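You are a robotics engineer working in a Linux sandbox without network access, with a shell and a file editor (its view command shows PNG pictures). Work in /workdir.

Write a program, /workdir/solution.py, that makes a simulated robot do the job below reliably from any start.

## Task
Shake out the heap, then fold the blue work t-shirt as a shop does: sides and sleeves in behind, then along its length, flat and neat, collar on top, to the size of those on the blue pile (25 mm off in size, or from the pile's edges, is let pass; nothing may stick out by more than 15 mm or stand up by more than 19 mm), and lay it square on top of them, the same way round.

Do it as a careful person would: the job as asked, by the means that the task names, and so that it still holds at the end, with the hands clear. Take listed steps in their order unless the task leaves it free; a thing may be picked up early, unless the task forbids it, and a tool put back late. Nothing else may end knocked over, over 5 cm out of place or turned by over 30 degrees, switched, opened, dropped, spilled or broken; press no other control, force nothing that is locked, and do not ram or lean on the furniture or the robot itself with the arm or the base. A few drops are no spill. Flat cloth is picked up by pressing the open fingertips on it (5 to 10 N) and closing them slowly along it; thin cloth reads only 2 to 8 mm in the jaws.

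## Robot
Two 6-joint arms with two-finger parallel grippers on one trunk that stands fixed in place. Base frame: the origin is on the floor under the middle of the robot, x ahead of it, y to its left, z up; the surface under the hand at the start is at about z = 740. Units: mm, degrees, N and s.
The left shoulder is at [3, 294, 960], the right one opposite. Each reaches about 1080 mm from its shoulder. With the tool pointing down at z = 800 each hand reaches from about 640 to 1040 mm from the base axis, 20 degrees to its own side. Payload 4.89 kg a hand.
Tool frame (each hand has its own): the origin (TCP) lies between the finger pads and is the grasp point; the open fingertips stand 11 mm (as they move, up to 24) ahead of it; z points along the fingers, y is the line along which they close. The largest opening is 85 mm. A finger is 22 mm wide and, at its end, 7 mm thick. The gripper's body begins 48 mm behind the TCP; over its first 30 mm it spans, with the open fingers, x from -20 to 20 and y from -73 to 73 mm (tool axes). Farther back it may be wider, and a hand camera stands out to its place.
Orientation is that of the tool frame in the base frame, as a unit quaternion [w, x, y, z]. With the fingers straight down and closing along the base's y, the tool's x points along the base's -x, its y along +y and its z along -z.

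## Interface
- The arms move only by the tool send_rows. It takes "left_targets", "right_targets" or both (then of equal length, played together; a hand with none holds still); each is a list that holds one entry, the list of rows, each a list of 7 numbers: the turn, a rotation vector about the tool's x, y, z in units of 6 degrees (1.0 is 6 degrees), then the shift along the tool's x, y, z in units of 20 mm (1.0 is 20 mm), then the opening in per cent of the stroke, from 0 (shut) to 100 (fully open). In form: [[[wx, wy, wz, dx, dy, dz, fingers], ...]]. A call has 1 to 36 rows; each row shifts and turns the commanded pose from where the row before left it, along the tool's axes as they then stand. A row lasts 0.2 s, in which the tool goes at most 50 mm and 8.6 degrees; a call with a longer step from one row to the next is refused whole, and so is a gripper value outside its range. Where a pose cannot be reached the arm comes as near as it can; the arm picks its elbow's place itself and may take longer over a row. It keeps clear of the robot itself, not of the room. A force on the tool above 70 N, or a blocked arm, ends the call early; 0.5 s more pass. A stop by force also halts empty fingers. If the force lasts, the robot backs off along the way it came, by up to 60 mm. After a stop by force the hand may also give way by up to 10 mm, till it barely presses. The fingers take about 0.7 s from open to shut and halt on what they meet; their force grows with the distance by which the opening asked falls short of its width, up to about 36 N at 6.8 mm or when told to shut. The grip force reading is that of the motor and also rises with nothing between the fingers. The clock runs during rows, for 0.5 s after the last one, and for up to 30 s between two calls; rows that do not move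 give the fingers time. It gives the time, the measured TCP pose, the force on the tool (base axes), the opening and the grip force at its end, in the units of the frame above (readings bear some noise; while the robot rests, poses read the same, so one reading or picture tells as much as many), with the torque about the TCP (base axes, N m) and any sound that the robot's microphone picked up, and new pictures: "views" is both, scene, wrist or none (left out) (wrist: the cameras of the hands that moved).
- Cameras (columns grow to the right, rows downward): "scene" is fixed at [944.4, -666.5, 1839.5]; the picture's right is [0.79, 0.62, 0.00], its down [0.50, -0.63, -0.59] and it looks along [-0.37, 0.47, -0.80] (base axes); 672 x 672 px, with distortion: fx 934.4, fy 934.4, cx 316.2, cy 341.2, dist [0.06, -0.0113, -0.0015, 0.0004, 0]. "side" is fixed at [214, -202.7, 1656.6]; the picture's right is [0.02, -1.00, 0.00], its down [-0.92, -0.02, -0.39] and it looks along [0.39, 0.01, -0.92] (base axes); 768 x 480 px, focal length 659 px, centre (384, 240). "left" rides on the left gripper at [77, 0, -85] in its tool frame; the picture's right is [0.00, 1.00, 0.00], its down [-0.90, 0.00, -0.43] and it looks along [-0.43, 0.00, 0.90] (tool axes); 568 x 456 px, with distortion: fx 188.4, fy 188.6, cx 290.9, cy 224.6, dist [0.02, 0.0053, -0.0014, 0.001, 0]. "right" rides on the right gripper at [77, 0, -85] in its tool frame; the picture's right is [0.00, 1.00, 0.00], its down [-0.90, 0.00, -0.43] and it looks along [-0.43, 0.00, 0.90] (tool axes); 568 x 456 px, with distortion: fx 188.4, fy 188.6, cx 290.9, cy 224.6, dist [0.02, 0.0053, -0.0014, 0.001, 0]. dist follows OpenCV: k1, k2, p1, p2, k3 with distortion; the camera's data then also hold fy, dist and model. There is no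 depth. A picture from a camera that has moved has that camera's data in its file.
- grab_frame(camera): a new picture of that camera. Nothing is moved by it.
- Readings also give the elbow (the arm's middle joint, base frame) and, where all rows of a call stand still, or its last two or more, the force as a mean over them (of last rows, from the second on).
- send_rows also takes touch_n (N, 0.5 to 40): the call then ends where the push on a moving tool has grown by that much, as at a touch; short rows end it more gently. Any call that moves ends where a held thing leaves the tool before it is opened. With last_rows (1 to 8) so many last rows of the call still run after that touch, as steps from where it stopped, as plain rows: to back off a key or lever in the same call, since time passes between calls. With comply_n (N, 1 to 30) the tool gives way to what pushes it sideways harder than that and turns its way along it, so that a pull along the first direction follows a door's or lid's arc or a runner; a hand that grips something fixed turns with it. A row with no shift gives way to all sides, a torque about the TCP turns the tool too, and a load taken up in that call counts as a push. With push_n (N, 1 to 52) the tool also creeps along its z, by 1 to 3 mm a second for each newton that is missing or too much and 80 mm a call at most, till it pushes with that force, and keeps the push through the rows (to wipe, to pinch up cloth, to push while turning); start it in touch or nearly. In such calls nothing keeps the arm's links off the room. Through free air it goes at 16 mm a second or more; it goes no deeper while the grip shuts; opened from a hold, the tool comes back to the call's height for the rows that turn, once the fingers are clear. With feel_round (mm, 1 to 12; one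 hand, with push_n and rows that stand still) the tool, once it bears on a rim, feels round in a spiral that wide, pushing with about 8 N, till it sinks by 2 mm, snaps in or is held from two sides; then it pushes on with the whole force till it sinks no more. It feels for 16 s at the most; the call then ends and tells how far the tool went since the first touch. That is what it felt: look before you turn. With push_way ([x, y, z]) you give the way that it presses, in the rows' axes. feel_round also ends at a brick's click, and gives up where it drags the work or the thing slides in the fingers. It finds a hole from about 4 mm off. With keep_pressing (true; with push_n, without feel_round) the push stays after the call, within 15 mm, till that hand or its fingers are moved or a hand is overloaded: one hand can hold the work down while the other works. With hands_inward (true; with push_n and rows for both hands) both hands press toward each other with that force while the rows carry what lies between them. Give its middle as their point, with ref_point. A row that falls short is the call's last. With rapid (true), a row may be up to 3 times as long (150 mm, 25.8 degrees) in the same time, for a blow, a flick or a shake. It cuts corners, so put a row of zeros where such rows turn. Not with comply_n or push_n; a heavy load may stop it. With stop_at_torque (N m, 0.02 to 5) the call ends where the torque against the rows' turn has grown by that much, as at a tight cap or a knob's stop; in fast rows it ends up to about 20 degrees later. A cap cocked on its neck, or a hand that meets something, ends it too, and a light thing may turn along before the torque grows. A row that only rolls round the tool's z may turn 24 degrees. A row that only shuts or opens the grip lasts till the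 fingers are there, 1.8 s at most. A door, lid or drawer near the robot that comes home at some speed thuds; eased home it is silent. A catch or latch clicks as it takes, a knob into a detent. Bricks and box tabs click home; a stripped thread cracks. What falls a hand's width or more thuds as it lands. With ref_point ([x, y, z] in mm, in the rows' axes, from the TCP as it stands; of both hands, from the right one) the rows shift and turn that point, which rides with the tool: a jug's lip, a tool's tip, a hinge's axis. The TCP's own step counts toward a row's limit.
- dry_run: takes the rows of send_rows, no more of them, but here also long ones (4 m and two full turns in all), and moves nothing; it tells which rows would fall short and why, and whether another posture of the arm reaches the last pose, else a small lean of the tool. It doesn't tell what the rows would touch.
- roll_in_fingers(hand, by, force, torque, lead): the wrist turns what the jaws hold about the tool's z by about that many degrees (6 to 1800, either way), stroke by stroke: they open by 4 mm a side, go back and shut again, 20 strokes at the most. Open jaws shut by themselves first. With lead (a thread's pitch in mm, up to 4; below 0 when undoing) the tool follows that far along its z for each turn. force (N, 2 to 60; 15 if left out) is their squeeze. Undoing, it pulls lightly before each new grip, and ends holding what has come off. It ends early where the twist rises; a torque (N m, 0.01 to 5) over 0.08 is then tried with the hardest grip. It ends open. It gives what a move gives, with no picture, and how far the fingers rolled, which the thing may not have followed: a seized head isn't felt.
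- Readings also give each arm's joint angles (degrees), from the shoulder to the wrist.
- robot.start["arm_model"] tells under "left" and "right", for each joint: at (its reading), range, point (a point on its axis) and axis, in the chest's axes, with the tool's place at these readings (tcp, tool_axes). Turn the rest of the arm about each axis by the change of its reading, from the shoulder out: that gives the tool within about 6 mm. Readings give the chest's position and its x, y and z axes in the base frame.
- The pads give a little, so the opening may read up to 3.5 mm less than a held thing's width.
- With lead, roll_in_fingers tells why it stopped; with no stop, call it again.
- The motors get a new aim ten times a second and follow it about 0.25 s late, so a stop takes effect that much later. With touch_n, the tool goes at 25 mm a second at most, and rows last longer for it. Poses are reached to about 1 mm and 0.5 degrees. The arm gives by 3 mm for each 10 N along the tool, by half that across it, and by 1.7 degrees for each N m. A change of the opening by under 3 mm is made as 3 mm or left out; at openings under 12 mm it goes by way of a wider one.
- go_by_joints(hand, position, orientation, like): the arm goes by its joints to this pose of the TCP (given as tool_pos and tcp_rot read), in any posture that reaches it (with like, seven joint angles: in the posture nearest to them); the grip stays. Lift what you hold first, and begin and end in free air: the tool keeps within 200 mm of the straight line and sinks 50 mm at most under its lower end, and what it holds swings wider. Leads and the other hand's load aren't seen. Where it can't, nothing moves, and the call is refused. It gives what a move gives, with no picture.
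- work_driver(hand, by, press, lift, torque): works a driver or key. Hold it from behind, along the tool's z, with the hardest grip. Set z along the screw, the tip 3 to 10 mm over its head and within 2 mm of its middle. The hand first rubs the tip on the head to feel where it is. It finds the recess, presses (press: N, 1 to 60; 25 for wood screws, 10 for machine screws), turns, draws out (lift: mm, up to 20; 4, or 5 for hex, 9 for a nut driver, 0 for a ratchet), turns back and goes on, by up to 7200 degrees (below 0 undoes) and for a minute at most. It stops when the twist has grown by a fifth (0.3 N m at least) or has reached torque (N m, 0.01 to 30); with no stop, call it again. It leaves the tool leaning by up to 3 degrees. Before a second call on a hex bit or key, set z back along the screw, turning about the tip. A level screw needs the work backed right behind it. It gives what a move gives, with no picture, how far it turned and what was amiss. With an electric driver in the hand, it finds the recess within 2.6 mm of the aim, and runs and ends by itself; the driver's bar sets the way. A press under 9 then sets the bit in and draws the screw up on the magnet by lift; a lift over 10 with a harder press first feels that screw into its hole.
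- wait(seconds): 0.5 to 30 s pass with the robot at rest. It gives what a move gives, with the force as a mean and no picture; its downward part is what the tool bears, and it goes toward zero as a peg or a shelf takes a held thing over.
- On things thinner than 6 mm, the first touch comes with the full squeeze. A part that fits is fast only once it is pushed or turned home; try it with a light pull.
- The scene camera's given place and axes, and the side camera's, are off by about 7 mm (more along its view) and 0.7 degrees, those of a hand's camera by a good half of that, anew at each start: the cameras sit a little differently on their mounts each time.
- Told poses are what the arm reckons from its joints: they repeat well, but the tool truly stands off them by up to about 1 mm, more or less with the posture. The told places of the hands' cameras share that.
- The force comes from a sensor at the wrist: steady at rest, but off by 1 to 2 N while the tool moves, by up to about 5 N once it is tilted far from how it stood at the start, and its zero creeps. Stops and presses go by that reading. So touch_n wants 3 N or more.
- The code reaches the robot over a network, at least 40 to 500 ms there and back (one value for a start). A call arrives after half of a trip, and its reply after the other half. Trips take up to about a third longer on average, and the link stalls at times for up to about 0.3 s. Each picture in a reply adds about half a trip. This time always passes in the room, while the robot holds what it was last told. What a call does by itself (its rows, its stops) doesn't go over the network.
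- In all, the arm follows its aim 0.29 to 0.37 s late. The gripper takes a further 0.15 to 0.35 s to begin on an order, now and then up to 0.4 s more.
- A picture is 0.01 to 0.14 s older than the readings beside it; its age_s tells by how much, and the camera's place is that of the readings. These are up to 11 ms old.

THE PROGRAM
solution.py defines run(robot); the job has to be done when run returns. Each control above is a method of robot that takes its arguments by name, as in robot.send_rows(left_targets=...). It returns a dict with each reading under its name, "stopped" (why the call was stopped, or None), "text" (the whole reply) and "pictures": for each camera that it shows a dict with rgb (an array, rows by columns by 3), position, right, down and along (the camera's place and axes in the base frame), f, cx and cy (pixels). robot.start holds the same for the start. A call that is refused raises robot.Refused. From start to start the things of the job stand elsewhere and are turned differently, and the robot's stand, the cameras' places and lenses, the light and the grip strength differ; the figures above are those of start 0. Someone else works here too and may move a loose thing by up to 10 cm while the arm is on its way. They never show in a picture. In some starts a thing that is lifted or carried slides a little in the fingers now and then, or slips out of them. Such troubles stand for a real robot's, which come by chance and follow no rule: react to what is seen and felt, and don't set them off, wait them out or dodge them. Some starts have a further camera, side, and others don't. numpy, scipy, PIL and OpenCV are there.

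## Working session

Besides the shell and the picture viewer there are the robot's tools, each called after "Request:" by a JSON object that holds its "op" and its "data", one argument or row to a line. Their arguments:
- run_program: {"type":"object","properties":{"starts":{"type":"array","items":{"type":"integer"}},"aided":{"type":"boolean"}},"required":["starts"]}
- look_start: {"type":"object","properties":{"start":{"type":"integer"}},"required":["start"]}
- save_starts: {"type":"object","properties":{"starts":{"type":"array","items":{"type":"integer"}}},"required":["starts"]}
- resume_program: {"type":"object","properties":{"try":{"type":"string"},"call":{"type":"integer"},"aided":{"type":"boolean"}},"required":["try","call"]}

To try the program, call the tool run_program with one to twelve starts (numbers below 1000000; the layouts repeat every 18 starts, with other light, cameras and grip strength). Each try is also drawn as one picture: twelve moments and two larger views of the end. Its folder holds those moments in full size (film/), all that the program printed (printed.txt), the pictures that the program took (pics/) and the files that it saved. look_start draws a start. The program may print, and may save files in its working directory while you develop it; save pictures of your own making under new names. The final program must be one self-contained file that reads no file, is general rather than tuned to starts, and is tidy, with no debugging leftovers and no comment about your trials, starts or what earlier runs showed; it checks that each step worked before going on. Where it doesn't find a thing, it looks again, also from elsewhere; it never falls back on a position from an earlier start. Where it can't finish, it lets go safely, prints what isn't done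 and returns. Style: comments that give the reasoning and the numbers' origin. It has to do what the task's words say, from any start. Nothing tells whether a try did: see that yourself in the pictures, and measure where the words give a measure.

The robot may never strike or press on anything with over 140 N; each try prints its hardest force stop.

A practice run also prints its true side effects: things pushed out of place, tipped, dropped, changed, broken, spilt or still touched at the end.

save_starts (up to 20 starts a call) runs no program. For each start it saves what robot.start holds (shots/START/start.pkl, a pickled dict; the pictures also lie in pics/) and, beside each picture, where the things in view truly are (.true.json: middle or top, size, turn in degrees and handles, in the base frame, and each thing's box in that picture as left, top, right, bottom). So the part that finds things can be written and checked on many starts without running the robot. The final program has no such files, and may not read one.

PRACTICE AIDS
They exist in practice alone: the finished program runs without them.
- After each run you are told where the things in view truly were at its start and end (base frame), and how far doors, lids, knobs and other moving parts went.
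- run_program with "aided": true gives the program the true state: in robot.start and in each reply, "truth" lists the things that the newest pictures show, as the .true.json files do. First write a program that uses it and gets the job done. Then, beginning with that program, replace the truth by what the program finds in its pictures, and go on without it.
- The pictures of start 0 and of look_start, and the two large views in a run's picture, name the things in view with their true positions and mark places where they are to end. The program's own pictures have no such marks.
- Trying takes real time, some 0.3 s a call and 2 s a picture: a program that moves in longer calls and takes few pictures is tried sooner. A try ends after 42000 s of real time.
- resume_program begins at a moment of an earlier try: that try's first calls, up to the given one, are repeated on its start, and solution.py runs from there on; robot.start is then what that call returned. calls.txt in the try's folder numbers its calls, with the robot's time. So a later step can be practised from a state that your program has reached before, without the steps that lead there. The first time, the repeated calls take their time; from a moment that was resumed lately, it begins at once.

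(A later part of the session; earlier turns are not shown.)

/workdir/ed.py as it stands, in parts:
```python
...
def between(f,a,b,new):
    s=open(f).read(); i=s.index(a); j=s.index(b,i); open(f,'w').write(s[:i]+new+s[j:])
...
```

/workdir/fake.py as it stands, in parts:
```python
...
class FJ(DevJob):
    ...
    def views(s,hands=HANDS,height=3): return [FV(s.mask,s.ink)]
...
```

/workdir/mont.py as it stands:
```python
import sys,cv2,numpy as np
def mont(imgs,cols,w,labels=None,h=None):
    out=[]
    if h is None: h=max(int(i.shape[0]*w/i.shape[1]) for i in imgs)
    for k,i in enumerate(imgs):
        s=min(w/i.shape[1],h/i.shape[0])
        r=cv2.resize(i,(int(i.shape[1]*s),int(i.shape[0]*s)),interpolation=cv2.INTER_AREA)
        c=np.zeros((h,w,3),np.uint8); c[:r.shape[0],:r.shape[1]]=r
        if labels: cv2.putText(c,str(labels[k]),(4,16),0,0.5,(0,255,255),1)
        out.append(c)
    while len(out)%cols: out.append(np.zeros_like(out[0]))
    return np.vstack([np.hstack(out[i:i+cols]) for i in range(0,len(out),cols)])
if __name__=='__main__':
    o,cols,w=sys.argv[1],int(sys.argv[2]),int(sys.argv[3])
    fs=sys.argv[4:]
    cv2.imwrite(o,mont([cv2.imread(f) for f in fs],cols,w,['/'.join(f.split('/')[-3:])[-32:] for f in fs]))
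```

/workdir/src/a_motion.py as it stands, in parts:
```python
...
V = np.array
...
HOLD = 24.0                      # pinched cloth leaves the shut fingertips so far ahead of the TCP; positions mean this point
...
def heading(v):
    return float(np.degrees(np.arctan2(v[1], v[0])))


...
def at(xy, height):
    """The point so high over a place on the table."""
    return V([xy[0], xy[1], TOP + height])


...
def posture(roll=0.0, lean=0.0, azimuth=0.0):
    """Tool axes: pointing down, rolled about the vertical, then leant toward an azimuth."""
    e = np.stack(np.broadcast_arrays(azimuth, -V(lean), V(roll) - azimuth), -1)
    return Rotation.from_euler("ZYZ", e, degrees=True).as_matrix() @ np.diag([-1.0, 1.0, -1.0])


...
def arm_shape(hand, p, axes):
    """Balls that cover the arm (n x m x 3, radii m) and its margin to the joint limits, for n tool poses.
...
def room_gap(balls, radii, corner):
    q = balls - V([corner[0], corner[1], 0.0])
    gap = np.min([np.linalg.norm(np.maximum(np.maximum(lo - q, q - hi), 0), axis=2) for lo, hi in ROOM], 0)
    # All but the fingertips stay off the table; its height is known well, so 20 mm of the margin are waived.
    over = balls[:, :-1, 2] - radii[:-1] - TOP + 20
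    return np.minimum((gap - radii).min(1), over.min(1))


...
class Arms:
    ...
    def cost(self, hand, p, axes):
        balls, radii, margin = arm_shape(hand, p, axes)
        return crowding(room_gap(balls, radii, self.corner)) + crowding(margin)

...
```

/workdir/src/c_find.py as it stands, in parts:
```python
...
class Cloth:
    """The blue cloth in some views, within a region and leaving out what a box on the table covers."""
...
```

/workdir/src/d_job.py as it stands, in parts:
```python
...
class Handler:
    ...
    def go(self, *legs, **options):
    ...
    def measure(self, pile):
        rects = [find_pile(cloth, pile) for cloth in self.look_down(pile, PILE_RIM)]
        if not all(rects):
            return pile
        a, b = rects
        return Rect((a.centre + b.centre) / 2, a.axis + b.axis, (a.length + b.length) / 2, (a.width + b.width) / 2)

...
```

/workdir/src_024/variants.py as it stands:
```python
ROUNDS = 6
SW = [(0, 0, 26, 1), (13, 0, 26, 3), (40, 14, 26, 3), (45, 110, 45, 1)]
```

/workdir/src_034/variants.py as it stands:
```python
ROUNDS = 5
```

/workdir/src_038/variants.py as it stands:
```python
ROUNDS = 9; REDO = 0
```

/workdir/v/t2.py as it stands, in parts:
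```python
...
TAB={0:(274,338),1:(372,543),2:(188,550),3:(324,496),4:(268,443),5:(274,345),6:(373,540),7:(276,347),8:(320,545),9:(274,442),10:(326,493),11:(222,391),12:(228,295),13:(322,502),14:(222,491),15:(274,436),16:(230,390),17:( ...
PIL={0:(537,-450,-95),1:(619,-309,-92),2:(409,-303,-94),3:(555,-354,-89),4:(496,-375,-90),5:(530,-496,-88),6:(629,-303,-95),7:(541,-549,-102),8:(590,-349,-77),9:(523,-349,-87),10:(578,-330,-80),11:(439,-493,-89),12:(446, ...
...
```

```bash
cd /workdir; cat src/variants.py src/z_dev.py build.py fake.py ed.py
```

```text
ROUNDS = 8; REDO = 0
def top(job): return round([o for o in job.arms.last['truth'] if o['name'] == 'blue work t-shirt'][0]['top_z'] - 779)
def pat(job, kind):
    p = job.pile; ax = posture(heading(p.axis)); legs = []
    def w(al, sd, h, op, step): return dict(right=dict(p=at(p.point(al, sd), PILE_TOP + h - HOLD + finger_reach(op)), axes=ax, open=op), step=step)
    for sd in (75, -75):
        if kind == 0: legs += [w(-100, sd, 70, 70, 46), w(-100, sd, 16, 70, 20), dict(rows=1), w(-100, sd, 70, 70, 30)]
        if kind == 1: legs += [w(-150, sd, 70, 70, 46), w(-150, sd, 16, 70, 20), w(-168, sd, 16, 70, 9), w(-175, sd, 70, 70, 30)]
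        if kind == 2: legs += [w(-40, sd, 70, 70, 46), w(-50, sd, 25, 70, 20), w(-185, sd, 25, 70, 20), w(-185, sd, 70, 70, 30)]
    log('===== pat', kind); job.go(*legs)
def experiment(job):
    job.work()
    if not job.covered: return
    t = [top(job)]
    for kind in [(0, 2), (1, 0), (2, 1)][start % 3]:
        pat(job, kind); job.flaws(); t.append((kind, top(job)))
    print(t)
    job.take_off(0); job.next_step(job.overview(), False); print('hem', find_hem(job.overview()) is not None)


# ======== development hooks
import os, time, traceback, pickle, re
np.set_printoptions(precision=1, suppress=True, linewidth=200)
def log(*a):
    with open('log.txt', 'a') as f: print(*a, file=f)
class DevArms(Arms):
    def plan(s, legs, turn):
        t0 = time.process_time(); tr, g = super().plan(legs, turn); s.tr = tr; cpu = round(time.process_time() - t0, 1)
        log('  -- rows', len(next(iter(tr.values()))), {k: round(float(v)) for k, v in g.items()}, 'lean', {h: round(float(np.degrees(np.arccos(min(1, min(-x[1][2, 2] for x in v)))))) for h, v in tr.items()}, 'cpu', cpu)
        if g['room'] < 25:
            for h, v in tr.items():
                b, r, _ = arm_shape(h, V([x[0] for x in v]), V([x[1] for x in v])); q = b - V([*s.corner, 0.])
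                d = V([np.linalg.norm(np.maximum(np.maximum(lo - q, q - hi), 0), axis=2) - r for lo, hi in ROOM]); k, i, j = np.unravel_index(d.argmin(), d.shape)
                if d.min() < 25: log('     NEAR', h, 'back right rack shelf brL brR bike'.split()[k], 'row', i, 'ball', j, round(d.min()), q[i, j])
        if os.environ.get('TRACE'):
            for h, v in tr.items(): log('     ', h, ' '.join(f'{np.degrees(np.arccos(min(1,-x[1][2, 2]))):.0f}@{heading(x[1][:, 2]):.0f}' for x in v[::3] + v[-1:]))
        return tr, g
    def note(s, t):
        r = s.last; s.calls = getattr(s, 'calls', 0) + 1
        log('     real', round(time.time() - t), 'clock', r['clock'], r['stopped'] or '', [l for l in r['text'].split('\n') if re.search('reach|leant|sound|left the', l)] or '')
        for h in HANDS: log('     ', h, s.pos(h) - V([*s.corner, TOP]), 'err', s.pos(h) - s.tr[h][-1][0] if h in s.tr else '', 'F', r[h + '_force'], 'w', r[h + '_gripper_width'], r[h + '_grasp_force'])
        for o in r.get('truth') or []:
            if o['name'] == 'blue work t-shirt': log('      truth', (V(o['own_corners']) - V([*s.corner, TOP])).astype(int).tolist(), 'neck', V(o['neck']) - V([*s.corner, TOP]), 'open', o['lies_open'], 'top', o['top_z'] - TOP)
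    def move(s, *legs, **kw):
        t = time.time(); r = super().move(*legs, **kw); s.note(t); return r
    def send(s, *a, **kw):
        t = time.time(); super().send(*a, **kw); log('  -- send', kw); s.note(t)
COUNT, PEAK, _peak = [0], [0], peak_height
def peak_height(*a): PEAK[0] = _peak(*a); return PEAK[0]
def snap(job, cloth, name, marks=(), rects=(), views=None):
    COUNT[0] += 1
    vs = views or cloth.dev_views
    w = V([v.seen + 0.02 for v in vs])[..., None]
    im = np.ascontiguousarray((V([v.rgb for v in vs]) * w).sum(0) / w.sum(0) * (0.6 + 0.6 * cloth.seen[..., None]))
    im[cloth.mask ^ morph(cloth.mask, cv2.MORPH_ERODE, 2)] = (255, 0, 0)
    for r in [job.pile, *rects]:
        if r: cv2.polylines(im, [np.round(cell(r.corners())).astype(np.int32)], True, (255, 255, 0), 1)
    for m in marks: cv2.circle(im, tuple(int(round(v)) for v in cell(m)), 3, (0, 255, 0), -1)
    (c0, r0), (c1, r1) = cell(job.spot(-60, -1120)).astype(int), cell(job.spot(820, 50)).astype(int)
    cv2.imwrite(f'look{COUNT[0]:02d}_{name}.png', np.clip(im[max(r0, 0):r1, max(c0, 0):c1], 0, 255).astype(np.uint8)[::-1, ::-1, ::-1])
_init = Cloth.__init__
def _keep(s, views, *a, **k): _init(s, views, *a, **k); s.dev_views = views
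Cloth.__init__ = _keep
class DevJob(Job):
    def __init__(s, robot):
        super().__init__(robot); s.arms = DevArms(robot)
    def keep(s, name): pickle.dump((s.arms.last, s.arms.corner, s.pile and vars(s.pile)), open(f'state{COUNT[0]:02d}_{name}.pkl', 'wb'))
    def overview(s, *a):
        c = super().overview(*a)
        if c is None: log('OVERVIEW nothing loose', s.cloth.area); return c
        hem = find_hem(c) if c.area else None
        strip = c.area and find_strip(c); body = c.area > 266000 and find_flat(c)
        snap(s, c, 'over', hem or (), [r for r in (strip, body) if r]); s.keep('over')
        log('OVERVIEW', COUNT[0], 'corner', s.arms.corner, 'pile', s.pile.centre, round(heading(s.pile.axis), 1), round(s.pile.length), round(s.pile.width), 'area', c.area, 'hem', hem, *[(n, r.centre - s.arms.corner, round(heading(r.axis), 1), round(r.width)) for n, r in (('strip', strip), ('body', body)) if r])
        return c
    def flaws(s):
        log('===== flaws'); COUNT[0] += 1; go = s.go; names = ['end', 'end2', 'side']
        def spy(*a, **k):
            go(*a, **k)
            if k.get('look'): s.arms.last['hand'] = min(HANDS, key=lambda h: s.arms.pos(h)[2]); s.keep(names.pop(0))
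        s.go = spy
        try: r = super().flaws()
        finally: del s.go
        log('FLAWS', r, PEAK[0]); STEPS.append(f'peak {PEAK[0]:.0f} {r}'); return r if globals().get('REDO', 1) else []
    def loose_cloth(s, hands=HANDS, needed=True):
        c = super().loose_cloth(hands, needed)
        if len(hands) == 2: return c
        snap(s, c, 'loose', find_hem(c) or ()); s.keep('loose'); log('LOOSE', COUNT[0], c.area, find_hem(c)); return c
    def pinch(s, points, axes, *a, **k):
        log('PINCH', {h: (p - s.arms.corner, round(roll_of(axes[h]))) for h, p in points.items()}); super().pinch(points, axes, *a, **k)
    def hover(s, grips, *a, **k):
        log('HOVER', {h: (g[0] - s.arms.corner, round(g[1])) for h, g in grips.items()}); r = super().hover(grips, *a, **k); s.keep('hover'); return r
for _n in ('spread', 'shake_and_lay', 'lay_flat', 'fold_sides', 'fold_length', 'put_down', 'nudge_pile', 'take_off'):
    def _wrap(n):
        def f(s, *a):
            log('=====', n, time.strftime('%T')); STEPS.append(n[:1] + n.partition('_')[2][:1]); return getattr(Job, n)(s, *a)
        return f
    setattr(DevJob, _n, _wrap(_n))
STEPS = []
def peek(job, name):
    pics = {c: job.robot.grab_frame(camera=c)['pictures'][c] for c in ('scene', 'left', 'right')}
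    COUNT[0] += 1; pickle.dump((job.arms.last, pics), open(f'peek{COUNT[0]:02d}_{name}.pkl', 'wb'))
    o = [o for o in job.arms.last.get('truth') or [] if o['name'] == 'blue work t-shirt']
    m, a, sp = job.grip_line(); G = Rect(m, towards(a - 90), 0, 0)
    if o: print(name, 'span', round(sp), 'F', job.arms.force('right')[:2], 'neck', G.local(V(o[0]['neck'][:2])).round(), round(o[0]['neck'][2] - job.arms.pos('left')[2]))
_run, _Job = run, Job
def run(robot):
    G = globals(); G['start'] = start = int(re.search(r'start(\d+)', os.getcwd()).group(1))
    exec(VARIANTS, G)
    job = G.get('JOB', DevJob)(robot)
    try:
        if robot.start['clock'] > 0:
            import glob
            _, job.arms.corner, pile = pickle.load(open(sorted(glob.glob(f"/workdir/runs/{G['SRC']}_start{start}/state*_over.pkl"))[-1], 'rb'))
            job.pile = Rect(**pile); job.table = polygon(job.spot(0, 0) + V([[-30, 0], [DEPTH, 0], [DEPTH, -WIDTH], [-30, -WIDTH]]))
        if 'experiment' in G: G['experiment'](job)
        else:
            r = job.work(); job.let_go()
            if r: print(r)
    except Exception:
        log(traceback.format_exc()); print(traceback.format_exc()[-300:])
    print(*STEPS)
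import sys
parts=[open(f'/workdir/src/{f}.py').read() for f in ('a_motion','b_vision','c_find','d_job')]
s=''.join(parts)
if 'final' not in sys.argv: s+=open('/workdir/src/z_dev.py').read()+'VARIANTS = '+repr(open('/workdir/src/variants.py').read())+'\n'
open('/workdir/solution.py','w').write(s)
import sys,pickle,os,copy
os.makedirs('/tmp/fk_start0',exist_ok=True); os.chdir('/tmp/fk_start0')
exec(open('/workdir/solution.py').read())
from v.t2 import TAB,PIL
LINES=[]
exec(os.environ.get('VAR',''))
def log(*a): LINES.append(' '.join(map(str,a)))
def snap(*a,**k): pass
DevJob.keep=lambda *a: None
class F:
    Refused=KeyError
    def __init__(s,i):
        s.start=pickle.load(open(f'/workdir/shots/{i}/start.pkl','rb')); s.st=dict(s.start); s.st.update(stopped=None,text='',clock=0.)
    def send_rows(s,**k):
        st=dict(s.st)
        for h in HANDS:
            if h+'_targets' not in k: continue
            rows=k[h+'_targets'][0]; assert len(rows)<=36
            if 'touch_n' in k: rows=rows[:max(1,len(rows)//2)]
            p=V(st[h+'_tool_pos'],float); R=Rotation.from_quat(np.roll(st[h+'_tcp_rot'],-1))
            m=3 if k.get('rapid') else 1
            for r in rows:
                assert np.linalg.norm(r[3:6])*20<=50*m and np.linalg.norm(r[:3])*6<=8.6*m and 0<=r[6]<=100,r
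                p=p+R.apply(V(r[3:6])*20); R=R*Rotation.from_rotvec(V(r[:3])*6,degrees=True)
            st[h+'_tool_pos']=p; st[h+'_tcp_rot']=np.roll(R.as_quat(),1); st[h+'_gripper_width']=max(rows[-1][6]*.85,4)
        st['clock']=round(st['clock']+.5+.2*len(rows),1); s.st=st; return st
class FV:
    def __init__(s,mask,ink): s.seen=np.ones_like(mask); s.blue=(mask&~ink)*1.; s.rgb=None
    def behind(s,p): return polygon(p.corners(14))
def inkof(r): return polygon(Rect(r.point(LENGTH/2-PRINT),r.axis,100,110).corners())
class FJ(DevJob):
    ink=np.zeros(GRID.shape[:2],bool)
    def views(s,hands=HANDS,height=3): return [FV(s.mask,s.ink)]
    def loose_cloth(s,hands=HANDS,needed=True):
        if len(hands)==2: return super().loose_cloth(hands,needed)
        s.n+=1; S=lambda *p: polygon(V([s.spot(*q) for q in p]))
        s.mask=[S((150,-60),(495,-440),(380,-480),(200,-200)),S((110,-30),(500,-300),(520,-480),(110,-730)),S((110,-140),(580,-140),(580,-615),(110,-615))][min(s.n-1,2)]
        return super().loose_cloth(hands)
for i in map(int,sys.argv[2:] or range(18)):
    LINES.clear(); j=FJ(F(i)); j.arms.corner=V(TAB[i],float); j.n=0
    j.table=polygon(j.spot(0, 0) + V([[-30, 0], [DEPTH, 0], [DEPTH, -WIDTH], [-30, -WIDTH]]))
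    j.pile=Rect(V(PIL[i][:2])+V([-10,-3]),towards(PIL[i][2]+89),343,273)
    tip=V(pickle.load(open(__import__('glob').glob(f'/workdir/runs/01[78]_start{i}/b.pkl')[0],'rb'))['truth'][0]['own_corners'][2][:2])+V([-10,15])
    def over(): j.go(dict(left=j.lookout("left", 219,-250),right=j.lookout("right", 219,-830))); return j.loose_cloth()
    def over0(): j.go(dict(left=j.lookout('left', 219,-250),right=j.lookout('right', 219,-830)))
    try:
        j.mask=polygon(V([tip,tip+(250,-60),tip+(250,150)])); j.best_end=180; j.spread(over())
        j.next_step(over(),False)
        neck,way=j.flat_place(); b=Rect(neck+330*towards(way),-towards(way),660,475); j.mask=polygon(Rect(b.point(-10),b.axis,640,475).corners()); j.ink=inkof(b)
        j.next_step(over(),False)
        m=j.grip_line()[0]; yl=max(min(j.pile.corners()[:,1].max()+632,j.spot(0,-20)[1]),j.spot(0,-80)[1])
        b=Rect((j.spot(48+STRIP/2,0)[0],yl+36-330),(0,1),660,STRIP); j.mask=polygon(b.corners()); j.ink=inkof(b)
        if not j.pile_in_reach():
            j.nudge_pile(); ax=towards(heading(j.pile.axis)+15); j.pile=Rect(j.pile.centre-30*j.pile.axis,ax,343,273); print('nudged',j.pile_in_reach(),arm_shape('left', at(j.pile.point(LANDING, 80), PILE_TOP + 372), posture(-90, *LEANS.T))[2].max())
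        j.next_step(over(),False)
        over(); j.mask=polygon(j.pile.corners()); j.flaws(); exec(VARIANTS,globals()); [pat(j,k) for k in range(3)]; j.take_off(0); j.holding=set(HANDS); j.put_down(HANDS); j.put_down(['left'])
    except Trouble as e: LINES.append('TROUBLE '+str(e)); print('TROUBLE',e)
    print(i,'clock',j.arms.last['clock'],'flat',j.flat_place()[0]-j.arms.corner,j.flat_place()[1])
    for l in LINES:
        if l.startswith('====='): stage=l.split()[1]
        m=re.search(r"'room': (-?\d+), 'limits': (-?\d+), 'arms': (-?\d+)",l)
        if sys.argv[1]=='v' or 'NEAR' in l or (m and min(map(int,m.groups()))<int(sys.argv[1])): print('   ',stage if 'stage' in dir() else '',l)
def sub(f,a,b,n=1):
    s=open(f).read(); assert s.count(a)>=1,(f,a); assert n==0 or s.count(a)==n,(f,a,s.count(a)); open(f,'w').write(s.replace(a,b))
def between(f,a,b,new):
    s=open(f).read(); i=s.index(a); j=s.index(b,i); open(f,'w').write(s[:i]+new+s[j:])
A='/workdir/src/a_motion.py'; B='/workdir/src/b_vision.py'; C='/workdir/src/c_find.py'; D='/workdir/src/d_job.py'; Z='/workdir/src/z_dev.py'
```

```bash
cd /workdir; sed -n 255,282p src/d_job.py; cat src/b_vision.py src/c_find.py
```

```text
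                dict(left=dict(p=at(self.spot(400, -540), 766), roll=0)), dict(left={}, rows=2),
                dict(left=dict(p=at(self.spot(360, -480), 666))),
                dict(left=dict(p=at(anchor, 306)), right=self.lookout("right", 300, -600)), look=True)
        self.tried, self.covered = [], False
        cloth = self.loose_cloth(["right"])
        end = cloth.tip(cloth.points @ unit(self.spot(400, -540) - anchor))
        for _ in range(3):
            self.pinch_tips(dict(right=end))
            self.shake_and_lay()
            cloth = self.loose_cloth(["right"])
            end = cloth.tip(cloth.points @ towards(-20))
            # The sleeves' ends are 700 mm apart. With less, or with the far part near the left hand, it has no sleeve.
            far = cloth.points[cloth.points[:, 0] > cloth.points[:, 0].max() - 60].mean(0)
            if find_hem(cloth) or self.span < 600 or self.arms.pos("left")[1] - far[1] < 0.48 * self.span:
                break
        # If the hem is not open, a sleeve to begin with anew sticks out ahead.
        self.best_end = None if find_hem(cloth) else 10
        self.release(["left"])

    def shake_and_lay(self):
        middle, high = self.spot(310, -500), 616
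        # The pinches are at least as far apart along the cloth as they are now.
        self.span, self.twist = self.grip_line()[2] - 20, dict(left=-90, right=-90)
        self.go(dict(right=dict(p=at(self.arms.pos("right"), 80))), self.line(middle, high))
        self.stretch(770)
        self.span -= 30
        self.shake(self.line(middle, high))
        self.span += 24


# ---------------------------------------------------------------- seeing the table from above

CELL = 2.0                       # mm a cell of the map; a hand camera resolves about 4 mm from its lookout
ORIGIN = V([80.0, -920.0])
GRID = ORIGIN + CELL * np.stack(np.mgrid[:620, :800], -1)
PILE_TOP = 39.0                  # two folded shirts, by triangulation
PILE_RIM = PILE_TOP - 9          # their rounded rim makes the outline


def cell(xy):
    """Column and row of a place, as OpenCV counts them."""
    return (V(xy, float) - ORIGIN)[..., ::-1] / CELL


def sample(layer, xy):
    col, row = np.moveaxis(cell(xy), -1, 0)
    return ndimage.map_coordinates(layer, [row, col], order=1, output=float)


def across(direction):
    """The direction a quarter turn to the left."""
    return V([-direction[1], direction[0]])


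def project(camera, points):
    """Pixels and depths of points; those behind the lens or beyond its model land far outside."""
    q = (points - V(camera["position"])) @ V([camera["right"], camera["down"], camera["along"]]).T
    depth = np.maximum(q[..., 2], 1.0)
    x, y = q[..., 0] / depth, q[..., 1] / depth
    r2 = x * x + y * y
    k1, k2, p1, p2, k3 = camera.get("dist", [0.0] * 5)
    gain = 1 + r2 * (k1 + r2 * (k2 + r2 * k3))
    u = camera["cx"] + camera["f"] * (x * gain + 2 * p1 * x * y + p2 * (r2 + 2 * x * x))
    v = camera["cy"] + camera.get("fy", camera["f"]) * (y * gain + 2 * p2 * x * y + p1 * (r2 + 2 * y * y))
    return np.where((r2 > 7)[..., None], -1e4, np.stack([u, v], -1)), depth


def own_outline(arms, hand):
    """Mask of what the robot hides of a hand's picture: that hand's fingers and the other arm."""
    camera = arms.last["pictures"][hand]
    hidden = np.zeros(camera["rgb"].shape[:2], np.uint8)
    half = arms.width(hand) / 2
    tip = finger_reach(2 * half) + 3
    for s in (-1, 1):
        pad = [(x, s * y, z) for x in (-13, 13) for y in (half - 4, half + 14) for z in (tip, tip - 45)]
        link = [(x, s * y, z) for x in (-18, 18) for y, z in ((half - 3, tip - 38), (half + 22, tip - 38), (8, -55), (75, -55))]
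        for part in (pad, link):
            pixels = project(camera, arms.last[hand + "_tool_pos"] + V(part) @ arms.axes(hand).T)[0]
            cv2.fillConvexPoly(hidden, cv2.convexHull(pixels[pixels[:, 0] > -1e3].astype(np.int32)), 1)
    hidden[int(0.7 * len(hidden)):] = 1
    other = OTHER[hand]
    balls, radii, _ = arm_shape(other, arms.pos(other), arms.axes(other)[None])
    eye = V(camera["position"])
    for ball, radius in zip(balls[0], radii + 22):
        side = unit(np.cross(ball - eye, UP))
        rim = towards(np.arange(0, 360, 30)).T @ V([side, unit(np.cross(ball - eye, side))])
        pixels = project(camera, ball + radius * rim)[0]
        if (pixels[:, 0] > -1e3).any():
            cv2.fillConvexPoly(hidden, cv2.convexHull(pixels[pixels[:, 0] > -1e3].astype(np.int32)), 1)
    return hidden


def tint_of(rgb):
    """How blue each pixel is, whatever the brightness."""
    red, _, blue = np.moveaxis(cv2.GaussianBlur(rgb, (0, 0), 0.8) + 3, -1, 0)
    return (blue - red) / (blue + red)


class View:
    """A hand camera's picture, laid onto a level plane so high over the table."""

    def __init__(self, camera, hidden, height):
        self.camera, self.height = camera, height
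        pixels = project(camera, np.dstack([GRID, np.full(GRID.shape[:2], TOP + height)]))[0].astype(np.float32)
        self.rgb = cv2.remap(camera["rgb"].astype(np.float32), pixels, None, cv2.INTER_LINEAR)
        self.seen = cv2.erode(cv2.remap(1 - hidden, pixels, None, cv2.INTER_NEAREST), np.ones((5, 5))) > 0
        # Most of the view is grey table, which gives the camera's colour cast.
        tint = tint_of(self.rgb)
        self.tint = tint - np.median(tint[self.seen & (abs(tint) < 0.15)])
        # Tint is about 0.4 on the shirts, 0 on the table and the white print, and -0.3 on the orange print.
        self.blue = np.clip(self.tint / 0.2 - 0.5, 0, 1) * self.seen

    def behind(self, pile):
        """The cells that the pile covers from this camera, whose error grows with the distance."""
        eye = V(self.camera["position"])
        corners = pile.corners(12 + np.linalg.norm(pile.centre - eye[:2]) / 35)
        corners = np.vstack([corners, pile.point(pile.length / 2 + 32, V([-95, 95]))])
        shadow = [eye[:2] + (corners - eye[:2]) * (eye[2] - TOP - self.height) / (eye[2] - TOP - z) for z in (0, PILE_TOP)]
        return polygon(cv2.convexHull(np.vstack(shadow).astype(np.float32))[:, 0])


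def polygon(corners):
    mask = np.zeros(GRID.shape[:2], np.uint8)
    cv2.fillPoly(mask, [np.round(cell(corners) * 16).astype(np.int32)], 1, shift=4)
    return mask > 0


def find_table(views):
    """The near left corner: where the table's rectangle runs along most brightness steps."""
    rows, cols = int(DEPTH / CELL), int(WIDTH / CELL)
    score = 0
    for view in views:
        grey = np.log(view.rgb.mean(2) + 12)
        plain = ndimage.binary_erosion(view.seen & (view.tint < 0.2), iterations=6)
        # Steps are averaged over 80 mm along an edge, which cancels the stains, and capped, so that length counts.
        ahead, aside = [np.minimum(abs(ndimage.uniform_filter1d(
            plain * ndimage.gaussian_filter(grey, 2.5, order=order), 40, axis)), 0.025)
            for order, axis in (((1, 0), 1), ((0, 1), 0))]
        ahead, aside = np.cumsum(ahead, 1), np.cumsum(aside, 0)
        ahead, aside = ahead[:, cols:] - ahead[:, :-cols], aside[rows:] - aside[:-rows]
        score = score + ahead[rows:] + ahead[:-rows] + aside[:, cols:] + aside[:, :-cols]
    row, col = np.unravel_index(ndimage.gaussian_filter(score, 2).argmax(), score.shape)
    return GRID[row, col + cols]


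# ---------------------------------------------------------------- finding the pile and the shirt

# Sizes of the work shirt, measured on it lying flat and on the pile. Places along it count from the back of the neck.
LENGTH, HEM, PRINT = 660.0, 475.0, 258.0     # length, width and the middle of the chest print
FOLDED = (340.0, 272.0)          # a shirt on the pile, from its fold to its shoulders; the collar adds 25
STRIP = 258.0                    # width after the side folds; hanging for the last fold widens the chest by 30


class Rect:
    """A rectangle on the table; its axis points to the collar."""

    def __init__(self, centre, axis, length, width):
        self.centre, self.axis, self.length, self.width = V(centre, float), unit(axis), length, width

    def point(self, along, aside=0.0):
        return self.centre + np.multiply.outer(along, self.axis) + np.multiply.outer(aside, across(self.axis))

    def corners(self, margin=0.0):
        return self.point(V([1, 1, -1, -1]) * (self.length / 2 + margin), V([1, -1, -1, 1]) * (self.width / 2 + margin))

    def local(self, points):
        return (points - self.centre) @ V([self.axis, across(self.axis)]).T

    def apart(self, other):
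        return np.linalg.norm(self.corners() - other.corners(), axis=1).max() if other else np.inf

    def beyond(self, points):
        """How far points lie outside; negative inside."""
        return (abs(self.local(points)) - V([self.length, self.width]) / 2).max(-1)


def disc(radius):
    return cv2.getStructuringElement(cv2.MORPH_ELLIPSE, (2 * int(radius / CELL) + 1,) * 2)


def morph(mask, operation, radius):
    return cv2.morphologyEx(mask.astype(np.uint8), operation, disc(radius)) > 0


def largest(mask):
    labels = ndimage.label(mask)[0]
    return labels == 1 + np.bincount(labels.ravel(), minlength=2)[1:].argmax()


class Cloth:
    """The blue cloth in some views, within a region and leaving out what a box on the table covers."""

    def __init__(self, views, region, box=None, earlier=None):
        seen = V([view.seen & region & (box is None or ~view.behind(box)) for view in views])
        blue = V([view.blue for view in views])
        if earlier:
            # An earlier look stands in for what is hidden now.
            blue, seen = np.where(seen, blue, earlier.all), seen | earlier.seen
        self.seen = seen.any(0)
        mean = (blue * seen).sum(0) / np.maximum(seen.sum(0), 1)
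        # What stands up hides table behind it, elsewhere for each camera: cloth is only where all agree.
        filled = V([ndimage.binary_fill_holes(morph(layer > 0.5, cv2.MORPH_CLOSE, 10)) for layer in blue * seen])
        self.all = morph(self.seen & (filled | ~seen).all(0), cv2.MORPH_OPEN, 6)
        self.any = filled.any(0)
        self.mask = largest(self.all)
        self.points = GRID[self.mask]
        self.area = len(self.points) * CELL ** 2
        inner = morph(self.all, cv2.MORPH_ERODE, 12)
        self.ink = inner & self.seen & (mean < 0.5)
        # For edges the cameras are averaged, which halves their errors.
        self.cover = np.where(self.seen, np.maximum(mean, inner), np.nan)

    def edge(self, starts, direction, reach):
        """How far from each start the cloth ends, along a direction; NaN where no end is seen."""
        values = sample(self.cover, np.atleast_2d(starts)[:, None] + np.arange(reach)[:, None] * direction)
        first = (values > 0.5).argmin(1)
        return np.where((first > 0) & (values[np.arange(len(first)), first] <= 0.5), first - 0.5, np.nan)

    def print_centre(self, region):
        """The middle of the chest print, or None if under half of its 12000 square mm show."""
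        ink = GRID[self.ink & region]
        return ink.mean(0) if len(ink) * CELL ** 2 > 6000 else None

    def fit(self, rect):
        """Moves a rectangle's four sides onto the cloth's edges; stray points, where other cloth touches, count little."""
        for _ in range(2):
            found = []
            for side, out in enumerate((rect.axis, across(rect.axis), -rect.axis, -across(rect.axis))):
                half, span = (rect.width / 2, rect.length) if side % 2 else (rect.length / 2, rect.width)
                places = np.linspace(-0.4, 0.4, 17) * span
                gaps = self.edge(rect.centre + (half - 35) * out + places[:, None] * across(out), out, 75) - 35
                found += [(side, place, gap) for place, gap in zip(places, gaps) if np.isfinite(gap)]
            if len(found) < 20:
                return None
            side, place, gap = V(found).T
            x = optimize.least_squares(lambda x: np.append(x[side.astype(int)] - x[4] * place - gap, x[:4] / 10),
                                       np.zeros(5), loss="cauchy", f_scale=3).x
            rect = Rect(rect.point((x[0] - x[2]) / 2, (x[1] - x[3]) / 2), rect.axis + x[4] * across(rect.axis),
                        rect.length + x[0] + x[2], rect.width + x[1] + x[3])
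        return rect

    def facing(self, rect, sign):
        """The rectangle turned so that the print lies on the given side of its middle; None without a print."""
        centre = self.print_centre(polygon(rect.corners()))
        if centre is None:
            return None
        return Rect(rect.centre, rect.axis * sign * np.sign(rect.local(centre)[0]), rect.length, rect.width)

    def tip(self, score):
        """The end of the cloth where a score of its points is highest, and the way out of the cloth there."""
        end = self.points[score > score.max() - 3].mean(0)
        end = self.points[np.linalg.norm(self.points - end, axis=1).argmin()]
        return end, unit(end - self.points[np.linalg.norm(self.points - end, axis=1) < 55].mean(0))

    def tip_near(self, place, out):
        """The end that sticks out farthest along a direction, within 60 mm of a place."""
        return self.tip(self.points @ out - 1000 * (np.linalg.norm(self.points - place, axis=1) > 60))


def find_pile(cloth, last=None):
    """The pile is the printed blue rectangle with bare table round it."""
    coarse = 4
    layer = cv2.resize(cloth.all.astype(np.float32), None, fx=1 / coarse, fy=1 / coarse, interpolation=cv2.INTER_AREA)
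    places = GRID[coarse // 2::coarse, coarse // 2::coarse]
    offsets = CELL * coarse * np.stack(np.mgrid[-36:37, -36:37], -1)
    # Somebody may shift it by 100 mm, but no farther.
    far = 0 if last is None else np.linalg.norm(places - last.centre, axis=2) > 130
    best = (0.6, None)
    for angle in range(0, 180, 5):
        beyond = Rect((0, 0), towards(angle), *FOLDED).beyond(offsets)
        inside, ring = beyond < -5, (beyond > 12) & (beyond < 40)
        score = cv2.filter2D(layer, -1, inside / inside.sum() - ring / ring.sum(), borderType=cv2.BORDER_CONSTANT) - far
        if score.max() > best[0]:
            best = score.max(), Rect(places.reshape(-1, 2)[score.argmax()], towards(angle), *FOLDED)
    rect = best[1] and cloth.fit(best[1])
    rect = rect and cloth.facing(rect, -1)
    # The outline is that of both shirts, and the lower one shows by a few mm on the right.
    return rect and Rect(rect.point(0, 2), towards(heading(rect.axis) + 0.4), rect.length, rect.width)


def lobe_score(cloth):
    """How far each point sticks out from the cloth's bulk: most at the end of a sleeve or at a corner."""
    # The bulk stands high, so it is taken with all that it hides from either camera.
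    depth = ndimage.distance_transform_edt(cloth.any & morph(cloth.mask, cv2.MORPH_DILATE, 50))
    return (ndimage.distance_transform_edt(depth < 0.6 * depth.max()) * CELL)[cloth.mask]


def far_corners(cloth, angle):
    """The left and the right corner of the cloth's end at a heading."""
    return [cloth.tip(cloth.points @ towards(angle + turn))[0] for turn in (40, -40)]


def find_hem(cloth):
    """The hem's left and right corner, if it lies open and away from the robot: a square end of the shirt's width."""
    ends = far_corners(cloth, 0)
    hem = Rect(np.mean(ends, 0), -across(ends[0] - ends[1]), 0, np.linalg.norm(ends[0] - ends[1]))
    along = hem.local(cloth.points)[:, 0]
    straight = abs(hem.width - HEM + 20) < 55 and abs(heading(hem.axis)) < 20 and along.max() < 40
    # The body is as wide as its hem up to the sleeves; the pile may hide 125 mm of that.
    widths = V([(abs(along + depth) < 10).sum() * CELL ** 2 / 20 for depth in (30, 130, 200, 260)])
    return ends if straight and HEM - 125 < widths.min() and widths.max() < HEM + 28 else None


def find_flat(cloth):
    """The body's rectangle, if the shirt lies flat and on its back, with the hem away from the robot."""
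    hem, centre = far_corners(cloth, -10), cloth.print_centre(cloth.mask)
    axis = across(unit(hem[0] - hem[1]))
    # Only the half below the sleeves has straight sides.
    lower = cloth.fit(Rect(np.mean(hem, 0) + 160 * axis, axis, 320, HEM))
    if lower is None or centre is None or abs(lower.width - HEM) > 25:
        return None
    along, aside = lower.local(centre)
    if abs(along + lower.length / 2 + PRINT - LENGTH) > 45 or abs(aside) > 35:
        return None
    body = Rect(lower.point(along + PRINT - LENGTH / 2), lower.axis, LENGTH, lower.width)
    # 130 mm from the middle, the shoulders' edge is 20 mm short of the neck.
    return body if sample(cloth.mask, body.point(LENGTH / 2 - 55, V([-130, 130]))).min() > 0.5 else None


def find_strip(cloth):
    """The shirt with its sides folded in: a full rectangle of its whole length, print up."""
    centre, size, angle = cv2.minAreaRect(cloth.points.astype(np.float32))
    rect = Rect(centre, towards(angle + 90 * (size[1] > size[0])), max(size), min(size))
    # This first outline takes in the collar's points and every bulge, so it is the fitted one that has to be right.
    if not -130 < rect.length - LENGTH < 80 or rect.width > FOLDED[1] + 55 or cloth.area < 0.77 * rect.length * rect.width:
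        return None
    rect = cloth.fit(rect)
    rect = rect and cloth.facing(rect, 1)
    if rect is None or abs(rect.width - STRIP) > 28 or abs(wrap(heading(rect.axis) - 90)) > 40:
        return None
    # The collar may hang over the table's edge and the hem may touch the pile, so the print gives the place.
    along = rect.local(cloth.print_centre(cloth.mask))[0]
    return Rect(rect.point(along + PRINT - LENGTH / 2), rect.axis, LENGTH, rect.width)


def peak_height(camera, pile):
    """How high the blue cloth stands over the pile's top, from a camera that looks level across it."""
    height, aside = np.mgrid[120:-10:-1.0, -300:300:2.0]
    plane = pile.centre + aside[..., None] * across(unit(pile.centre - camera["position"][:2]))
    pixels = project(camera, np.dstack([plane, TOP + PILE_TOP + height]))[0].astype(np.float32)
    tint = tint_of(cv2.remap(camera["rgb"].astype(np.float32), pixels, None, cv2.INTER_LINEAR))
    # The top rows show the grey wall. The cloth's rim shines, which costs the outline 3 mm.
    return 3 + height[largest(morph(tint - np.median(tint[:25]) > 0.18, cv2.MORPH_OPEN, 2))].max(initial=0)
```

```bash
cd /workdir; cat v/t2.py | head -30; python - <<'E'
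import sys; sys.path.insert(0,'.')
from v.t2 import TAB,PIL
for i in range(18): print(i, TAB[i], PIL[i], 'rel', round(PIL[i][0]-TAB[i][0]), round(PIL[i][1]-TAB[i][1]))
E
cat v/end.py; cat vt.py; ls runs | tail -30
```

```text
from vt import *
import time
TAB={0:(274,338),1:(372,543),2:(188,550),3:(324,496),4:(268,443),5:(274,345),6:(373,540),7:(276,347),8:(320,545),9:(274,442),10:(326,493),11:(222,391),12:(228,295),13:(322,502),14:(222,491),15:(274,436),16:(230,390),17:(373,545)}
PIL={0:(537,-450,-95),1:(619,-309,-92),2:(409,-303,-94),3:(555,-354,-89),4:(496,-375,-90),5:(530,-496,-88),6:(629,-303,-95),7:(541,-549,-102),8:(590,-349,-77),9:(523,-349,-87),10:(578,-330,-80),11:(439,-493,-89),12:(446,-572,-87),13:(577,-324,-83),14:(468,-309,-96),15:(516,-371,-98),16:(465,-510,-86),17:(627,-258,-99)}
def table(c): return polygon(V(c)+V([[-30,0],[DEPTH,0],[DEPTH,-WIDTH],[-30,-WIDTH]]))
def margin(c,tip):
    depth = ndimage.distance_transform_edt(c.any & morph(c.mask, cv2.MORPH_DILATE, 50)); b=(ndimage.distance_transform_edt(depth < 0.6 * depth.max()) * CELL)[c.mask]
    return round(b.max()),round(b[np.linalg.norm(c.points-tip,axis=1)>70].max())
if __name__=='__main__':
  ims=[]
  for i in range(18):
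    A=survey(i,'b'); t=time.time()
    hid={h:own_outline(A,h) for h in HANDS}
    reg=table(TAB[i])
    top=Cloth([View(A.last['pictures']['right'],hid['right'],30)],reg)
    p=find_pile(top)
    vs=[View(A.last['pictures'][h],hid[h],3) for h in HANDS]
    c=Cloth(vs,reg,p); tip,out=find_lobe(c); t=time.time()-t
    tr=A.last['truth'][0]
    print(i,'pile err',p.centre-PIL[i][:2],round(heading(p.axis)-PIL[i][2]-90,1),round(p.length),round(p.width),'ink',(top.ink&polygon(p.corners())).sum()*4,p.local(top.print_centre(polygon(p.corners()))),'lobe err',tip-tr['own_corners'][2][:2],'margin',margin(c,tip),'hem',find_hem(c),'strip',find_strip(c),round(t,2))
    im=np.ascontiguousarray(vs[0].rgb*0.5+vs[1].rgb*.5)*1.3
    im[c.mask^morph(c.mask,cv2.MORPH_ERODE,2)]=(255,0,0); line(im,p.corners()); dot(im,tip,(0,255,0),2); line(im,[tip,tip+out*40],(0,255,0)); dot(im,tr['own_corners'][2][:2],(255,0,255),2)
    X0,YL=TAB[i]; ims.append(show(crop(im,(X0-20,YL-1100),(X0+600,YL-250))))
  cv2.imwrite('v/a.png',mont(ims,4,425,list(range(18))))
0 (274, 338) (537, -450, -95) rel 263 -788
1 (372, 543) (619, -309, -92) rel 247 -852
2 (188, 550) (409, -303, -94) rel 221 -853
3 (324, 496) (555, -354, -89) rel 231 -850
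4 (268, 443) (496, -375, -90) rel 228 -818
5 (274, 345) (530, -496, -88) rel 256 -841
6 (373, 540) (629, -303, -95) rel 256 -843
7 (276, 347) (541, -549, -102) rel 265 -896
8 (320, 545) (590, -349, -77) rel 270 -894
9 (274, 442) (523, -349, -87) rel 249 -791
10 (326, 493) (578, -330, -80) rel 252 -823
11 (222, 391) (439, -493, -89) rel 217 -884
12 (228, 295) (446, -572, -87) rel 218 -867
13 (322, 502) (577, -324, -83) rel 255 -826
14 (222, 491) (468, -309, -96) rel 246 -800
15 (274, 436) (516, -371, -98) rel 242 -807
16 (230, 390) (465, -510, -86) rel 235 -900
17 (373, 545) (627, -258, -99) rel 254 -803
# usage: end.py runs [starts]  -> v/e.png (top view in the pile's true frame + two silhouettes with height lines at 20 and 38 over the pile)
import sys,os; sys.path.insert(0,'/workdir')
from vt import *
from v.t2 import PIL
def norm(im): im=im.astype(np.float32); return np.clip(im*150/np.percentile(im,80),0,255).astype(np.uint8)[...,::-1].copy()
def ortho(cam,c,yaw,h,s=1.0,L=215,W=200):
    ax=towards(yaw); u,w=np.mgrid[L:-L:-1/s,W:-W:-1/s]
    P=np.dstack([c[0]+u*ax[0]-w*ax[1],c[1]+u*ax[1]+w*ax[0],np.full(u.shape,TOP+h)])
    return cv2.remap(cam['rgb'],project(cam,P)[0].astype(np.float32),None,cv2.INTER_CUBIC)
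def elev(cam,c,W=260):
    d=unit(V(c[:2])-V(cam['position'][:2])); z,w=np.mgrid[110:-15:-1.,W:-W:-2*W/400]
    P=np.dstack([c[0]-w*d[1],c[1]+w*d[0],TOP+z]); im=norm(cv2.remap(cam['rgb'],project(cam,P)[0].astype(np.float32),None,cv2.INTER_CUBIC))
    for h in (39,59,77): im[110-h,::6]=(0,255,255)
    cv2.putText(im,f"az {heading(d):.0f} eye {cam['position'][2]-779:.0f}",(4,120),0,.4,(0,255,255)); return im
if __name__=='__main__':
  ims=[];lab=[]
  for d in sorted(sum([glob.glob(f'/workdir/runs/{r}_start*') for r in sys.argv[1].split(',')],[]),key=lambda d:(d.split('/')[-1][:3],int(d.split('start')[1]))):
    st=int(d.split('start')[1])
    if sys.argv[2:] and str(st) not in sys.argv[2:]: continue
    for f in sorted(glob.glob(d+'/state*_end.pkl')):
      last,corner,pile=pickle.load(open(f,'rb')); p=PIL[st%18]
      im=norm(ortho(last['pictures']['right'],p,p[2]+90,58))
      cv2.rectangle(im,(200-143,215-186),(200+143,215+186),(0,255,255),1)
      col=[im]
      for n in ('side','diag'):
        g=f.replace('_end','_'+n)
        if os.path.exists(g): r=pickle.load(open(g,'rb'))[0]; col.append(elev(r['pictures'][r.get('hand','right')],p))
      ims.append(np.vstack(col)); lab.append(d.split('/')[-1]+' '+(open(d+'/variant.py').readline().strip()[:30] if os.path.exists(d+'/variant.py') else ''))
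      for o in last.get('truth') or []:
        if o['name']=='blue work t-shirt':
            R_=Rect(p[:2],towards(p[2]+90),1,1); L=lambda q: np.round(np.append(R_.local(V(q[:2])),q[2]-779)).astype(int).tolist()
            print(d.split('/')[-1],'top',o['top_z']-779,'mid',L(o['centre']),'neck',L(o['neck']),'corners',[L(q) for q in o['corners']],'own',[L(q) for q in o['own_corners']])
  cv2.imwrite('/workdir/v/e.png',mont(ims,min(len(ims),3 if len(ims)<7 else 4),400,lab))
import sys,pickle,json,glob
sys.path.insert(0,'/workdir')
for f in ('a_motion','b_vision','c_find'): exec(open(f'/workdir/src/{f}.py').read())
from mont import mont
import geo
np.set_printoptions(precision=1,suppress=True,linewidth=170)
class R: pass
def arms_of(state):
    r=R(); r.start=state; return Arms(r)
def show(im):
    im=np.asarray(im)
    if im.ndim==2: im=np.dstack([im*255.]*3)
    return np.ascontiguousarray(np.clip(im,0,255).astype(np.uint8)[::-1,::-1,::-1])
def dot(im,xy,c=(255,255,0),r=3): cv2.circle(im,tuple(int(round(v)) for v in cell(xy)),r,c,-1)
def line(im,pts,c=(255,255,0),closed=True): cv2.polylines(im,[np.round(cell(V(pts))).astype(np.int32)],closed,c,1)
def survey(i,n): return arms_of(pickle.load(open(glob.glob(f'/workdir/runs/01[78]_start{i}/{n}.pkl')[0],'rb')))
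def crop(im,lo,hi):
    (c0,r0),(c1,r1)=cell(lo).astype(int),cell(hi).astype(int); return im[max(r0,0):r1,max(c0,0):c1]
def from_pics(prefix,op=48):
    import os
    st={'pictures':{}}
    M=V([[0,1,0],[-.9,0,-.43],[-.43,0,.9]])
    for h in HANDS:
        f=f'/workdir/runs/{prefix}_{h}.png'
        if os.path.exists(f):
            c=geo.load(f); st['pictures'][h]=c
            ax=Rotation.from_matrix(V([c['right'],c['down'],c['along']]).T@M)
            st[h+'_tool_pos']=V(c['position'])-ax.as_matrix()@V([77,0,-85]); st[h+'_tcp_rot']=np.roll(ax.as_quat(),1)
        else: st[h+'_tool_pos']=V([380,500,810.]); st[h+'_tcp_rot']=[0,0,1,0]
        st[h+'_gripper_width']=op
    return arms_of(st)
038_start83
038_start84
038_start85
038_start86
038_start87
038_start88
039_start100
039_start105
039_start107
039_start73
039_start83
039_start84
039_start92
039_start93
039_start94
039_start96
039_start97
039_start99
040_start105
040_start107
040_start72
040_start74
040_start77
040_start83
040_start84
040_start88
040_start92
040_start96
040_start97
040_start99
```

```bash
cd /workdir; python - <<'E'
from vt import *
from v.t2 import TAB,PIL
LENS=V([77.,0,-85-HOLD])
for i in (7,8,11,16,12,1,2,6):
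    c=V(PIL[i][:2])+V([-10,0]); a=PIL[i][2]+90; out=[]
    for h in (400,420,480,540):
      for r0 in (0,):
        g=[]
        for roll in (90+r0,-90+r0):
            ax=posture(a+roll); b,r,m=arm_shape('right',at(c,h)-ax@LENS,ax[None]); g+= [round(room_gap(b,r,TAB[i])[0]),round(m[0])]
        out.append((h,g))
    print(i,out)
E
python build.py; python fake.py 20 8
```

```text
7 [(400, [153, 176, 73, 179]), (420, [153, 183, 73, 187]), (480, [153, 207, 73, 210]), (540, [153, 210, 73, 210])]
8 [(400, [121, 190, 8, 196]), (420, [120, 197, 8, 203]), (480, [120, 205, 8, 210]), (540, [120, 205, 8, 210])]
11 [(400, [153, 132, 89, 142]), (420, [153, 140, 89, 150]), (480, [153, 166, 89, 175]), (540, [153, 170, 89, 202])]
16 [(400, [153, 139, 70, 154]), (420, [153, 147, 70, 162]), (480, [153, 162, 70, 186]), (540, [153, 162, 70, 210])]
12 [(400, [153, 135, 127, 158]), (420, [153, 135, 127, 165]), (480, [153, 135, 127, 190]), (540, [153, 135, 127, 210])]
1 [(400, [130, 210, 39, 201]), (420, [130, 210, 39, 208]), (480, [129, 210, 39, 210]), (540, [130, 210, 39, 210])]
2 [(400, [96, 141, 52, 123]), (420, [96, 148, 52, 131]), (480, [95, 174, 52, 138]), (540, [96, 197, 52, 138])]
6 [(400, [135, 210, 46, 204]), (420, [135, 210, 46, 210]), (480, [134, 210, 46, 210]), (540, [135, 210, 46, 210])]
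TROUBLE no way that is clear of the furniture
8 clock 183.2 flat [   0. -350.] -10
    flaws   -- rows 24 {'room': 6, 'limits': 197, 'arms': 410} lean {'right': 0} cpu 0.0
    flaws      NEAR right right row 23 ball 14 6 [  141.4 -1085.9  1317. ]
    flaws   -- rows 17 {'room': 6, 'limits': 20, 'arms': 187} lean {'left': 10, 'right': 78} cpu 0.1
    flaws      NEAR right right row 0 ball 14 6 [  141.4 -1085.9  1317. ]
    pat   -- rows 28 {'room': 2, 'limits': 85, 'arms': 412} lean {'right': 7} cpu 0.1
    pat      NEAR right right row 21 ball 14 2 [   32.1 -1090.2  1107. ]
```

```bash
cd /workdir; python - <<'E'
from ed import *
between(D,'''        for roll in (90, -90):
            axes = posture(heading(pile.axis) + roll)''','''    def measure(self, pile):''','''        axes = posture(heading(pile.axis) + V([90, -90]))
        # Near the wall the hand stands more over the middle, and higher, so that its fingers hide no more.
        places = [at(pile.centre, 420 + 2.2 * shift) - axes @ (LENS - (shift, 0, 0)) for shift in (0, 20, 40)]
        for p, turned in zip(next((p for p in places if self.arms.cost("right", p, axes).max() < 2), places[-1]), axes):
            self.go(dict(right=dict(p=p, axes=turned, open=85)), look=True)
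            yield Cloth(self.views(["right"], height), self.table)

''')
E
sed -i 's/exec(VARIANTS,globals()); \[pat(j,k) for k in range(3)\]; //' fake.py
python build.py; python fake.py 20 8 7 16 2; python fake.py v 8 | grep -A3 'flaws' | head
```

```text
8 clock 228.9 flat [   0. -350.] -10
nudged False -2.5987343329195483
7 clock 243.3 flat [  45. -350.] -10
16 clock 232.5 flat [  60. -360.] -5
    shake_and_lay   -- rows 27 {'room': 19, 'limits': 39, 'arms': 419} lean {'left': 36, 'right': 36} cpu 0.5
    shake_and_lay      NEAR left rack row 4 ball 14 19 [ 322.6  -50.  1549. ]
    shake_and_lay   -- rows 27 {'room': 19, 'limits': 39, 'arms': 419} lean {'left': 36, 'right': 36} cpu 0.5
    shake_and_lay      NEAR left rack row 4 ball 14 19 [ 322.6  -50.  1549. ]
2 clock 232.1 flat [  90. -360.] -5
    flaws   -- rows 17 {'room': 50, 'limits': 1, 'arms': 101} lean {'left': 10, 'right': 78} cpu 0.1
    flaws   -- rows 18 {'room': 60, 'limits': 1, 'arms': 101} lean {'left': 12, 'right': 78} cpu 1.0
    flaws ===== flaws
    flaws   -- rows 14 {'room': 92, 'limits': 194, 'arms': 410} lean {'right': 9} cpu 0.0
    flaws      real 0 clock 170.1  
    flaws       left [ 219. -250.  526.] err  F [0.0, 0.0, 0.0] w 50.0 0.1
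    flaws       right [ 252.3 -860.8  399. ] err [0. 0. 0.] F [0.0, 0.0, 0.0] w 85.0 0.1
    flaws   -- rows 24 {'room': 36, 'limits': 210, 'arms': 410} lean {'right': 0} cpu 0.0
    flaws      real 0 clock 175.4  
    flaws       left [ 219. -250.  526.] err  F [0.0, 0.0, 0.0] w 50.0 0.1
    flaws       right [ 267.7 -933.2  399. ] err [0. 0. 0.] F [0.0, 0.0, 0.0] w 85.0 0.1
    flaws   -- rows 17 {'room': 36, 'limits': 20, 'arms': 187} lean {'left': 10, 'right': 78} cpu 0.0
```

```bash
cd /workdir; sed -i 's/\[start % 3\]/[start \/\/ 2 % 3]/' src/variants.py; python build.py; cp -r src src_041
```

```text
(no output)
```

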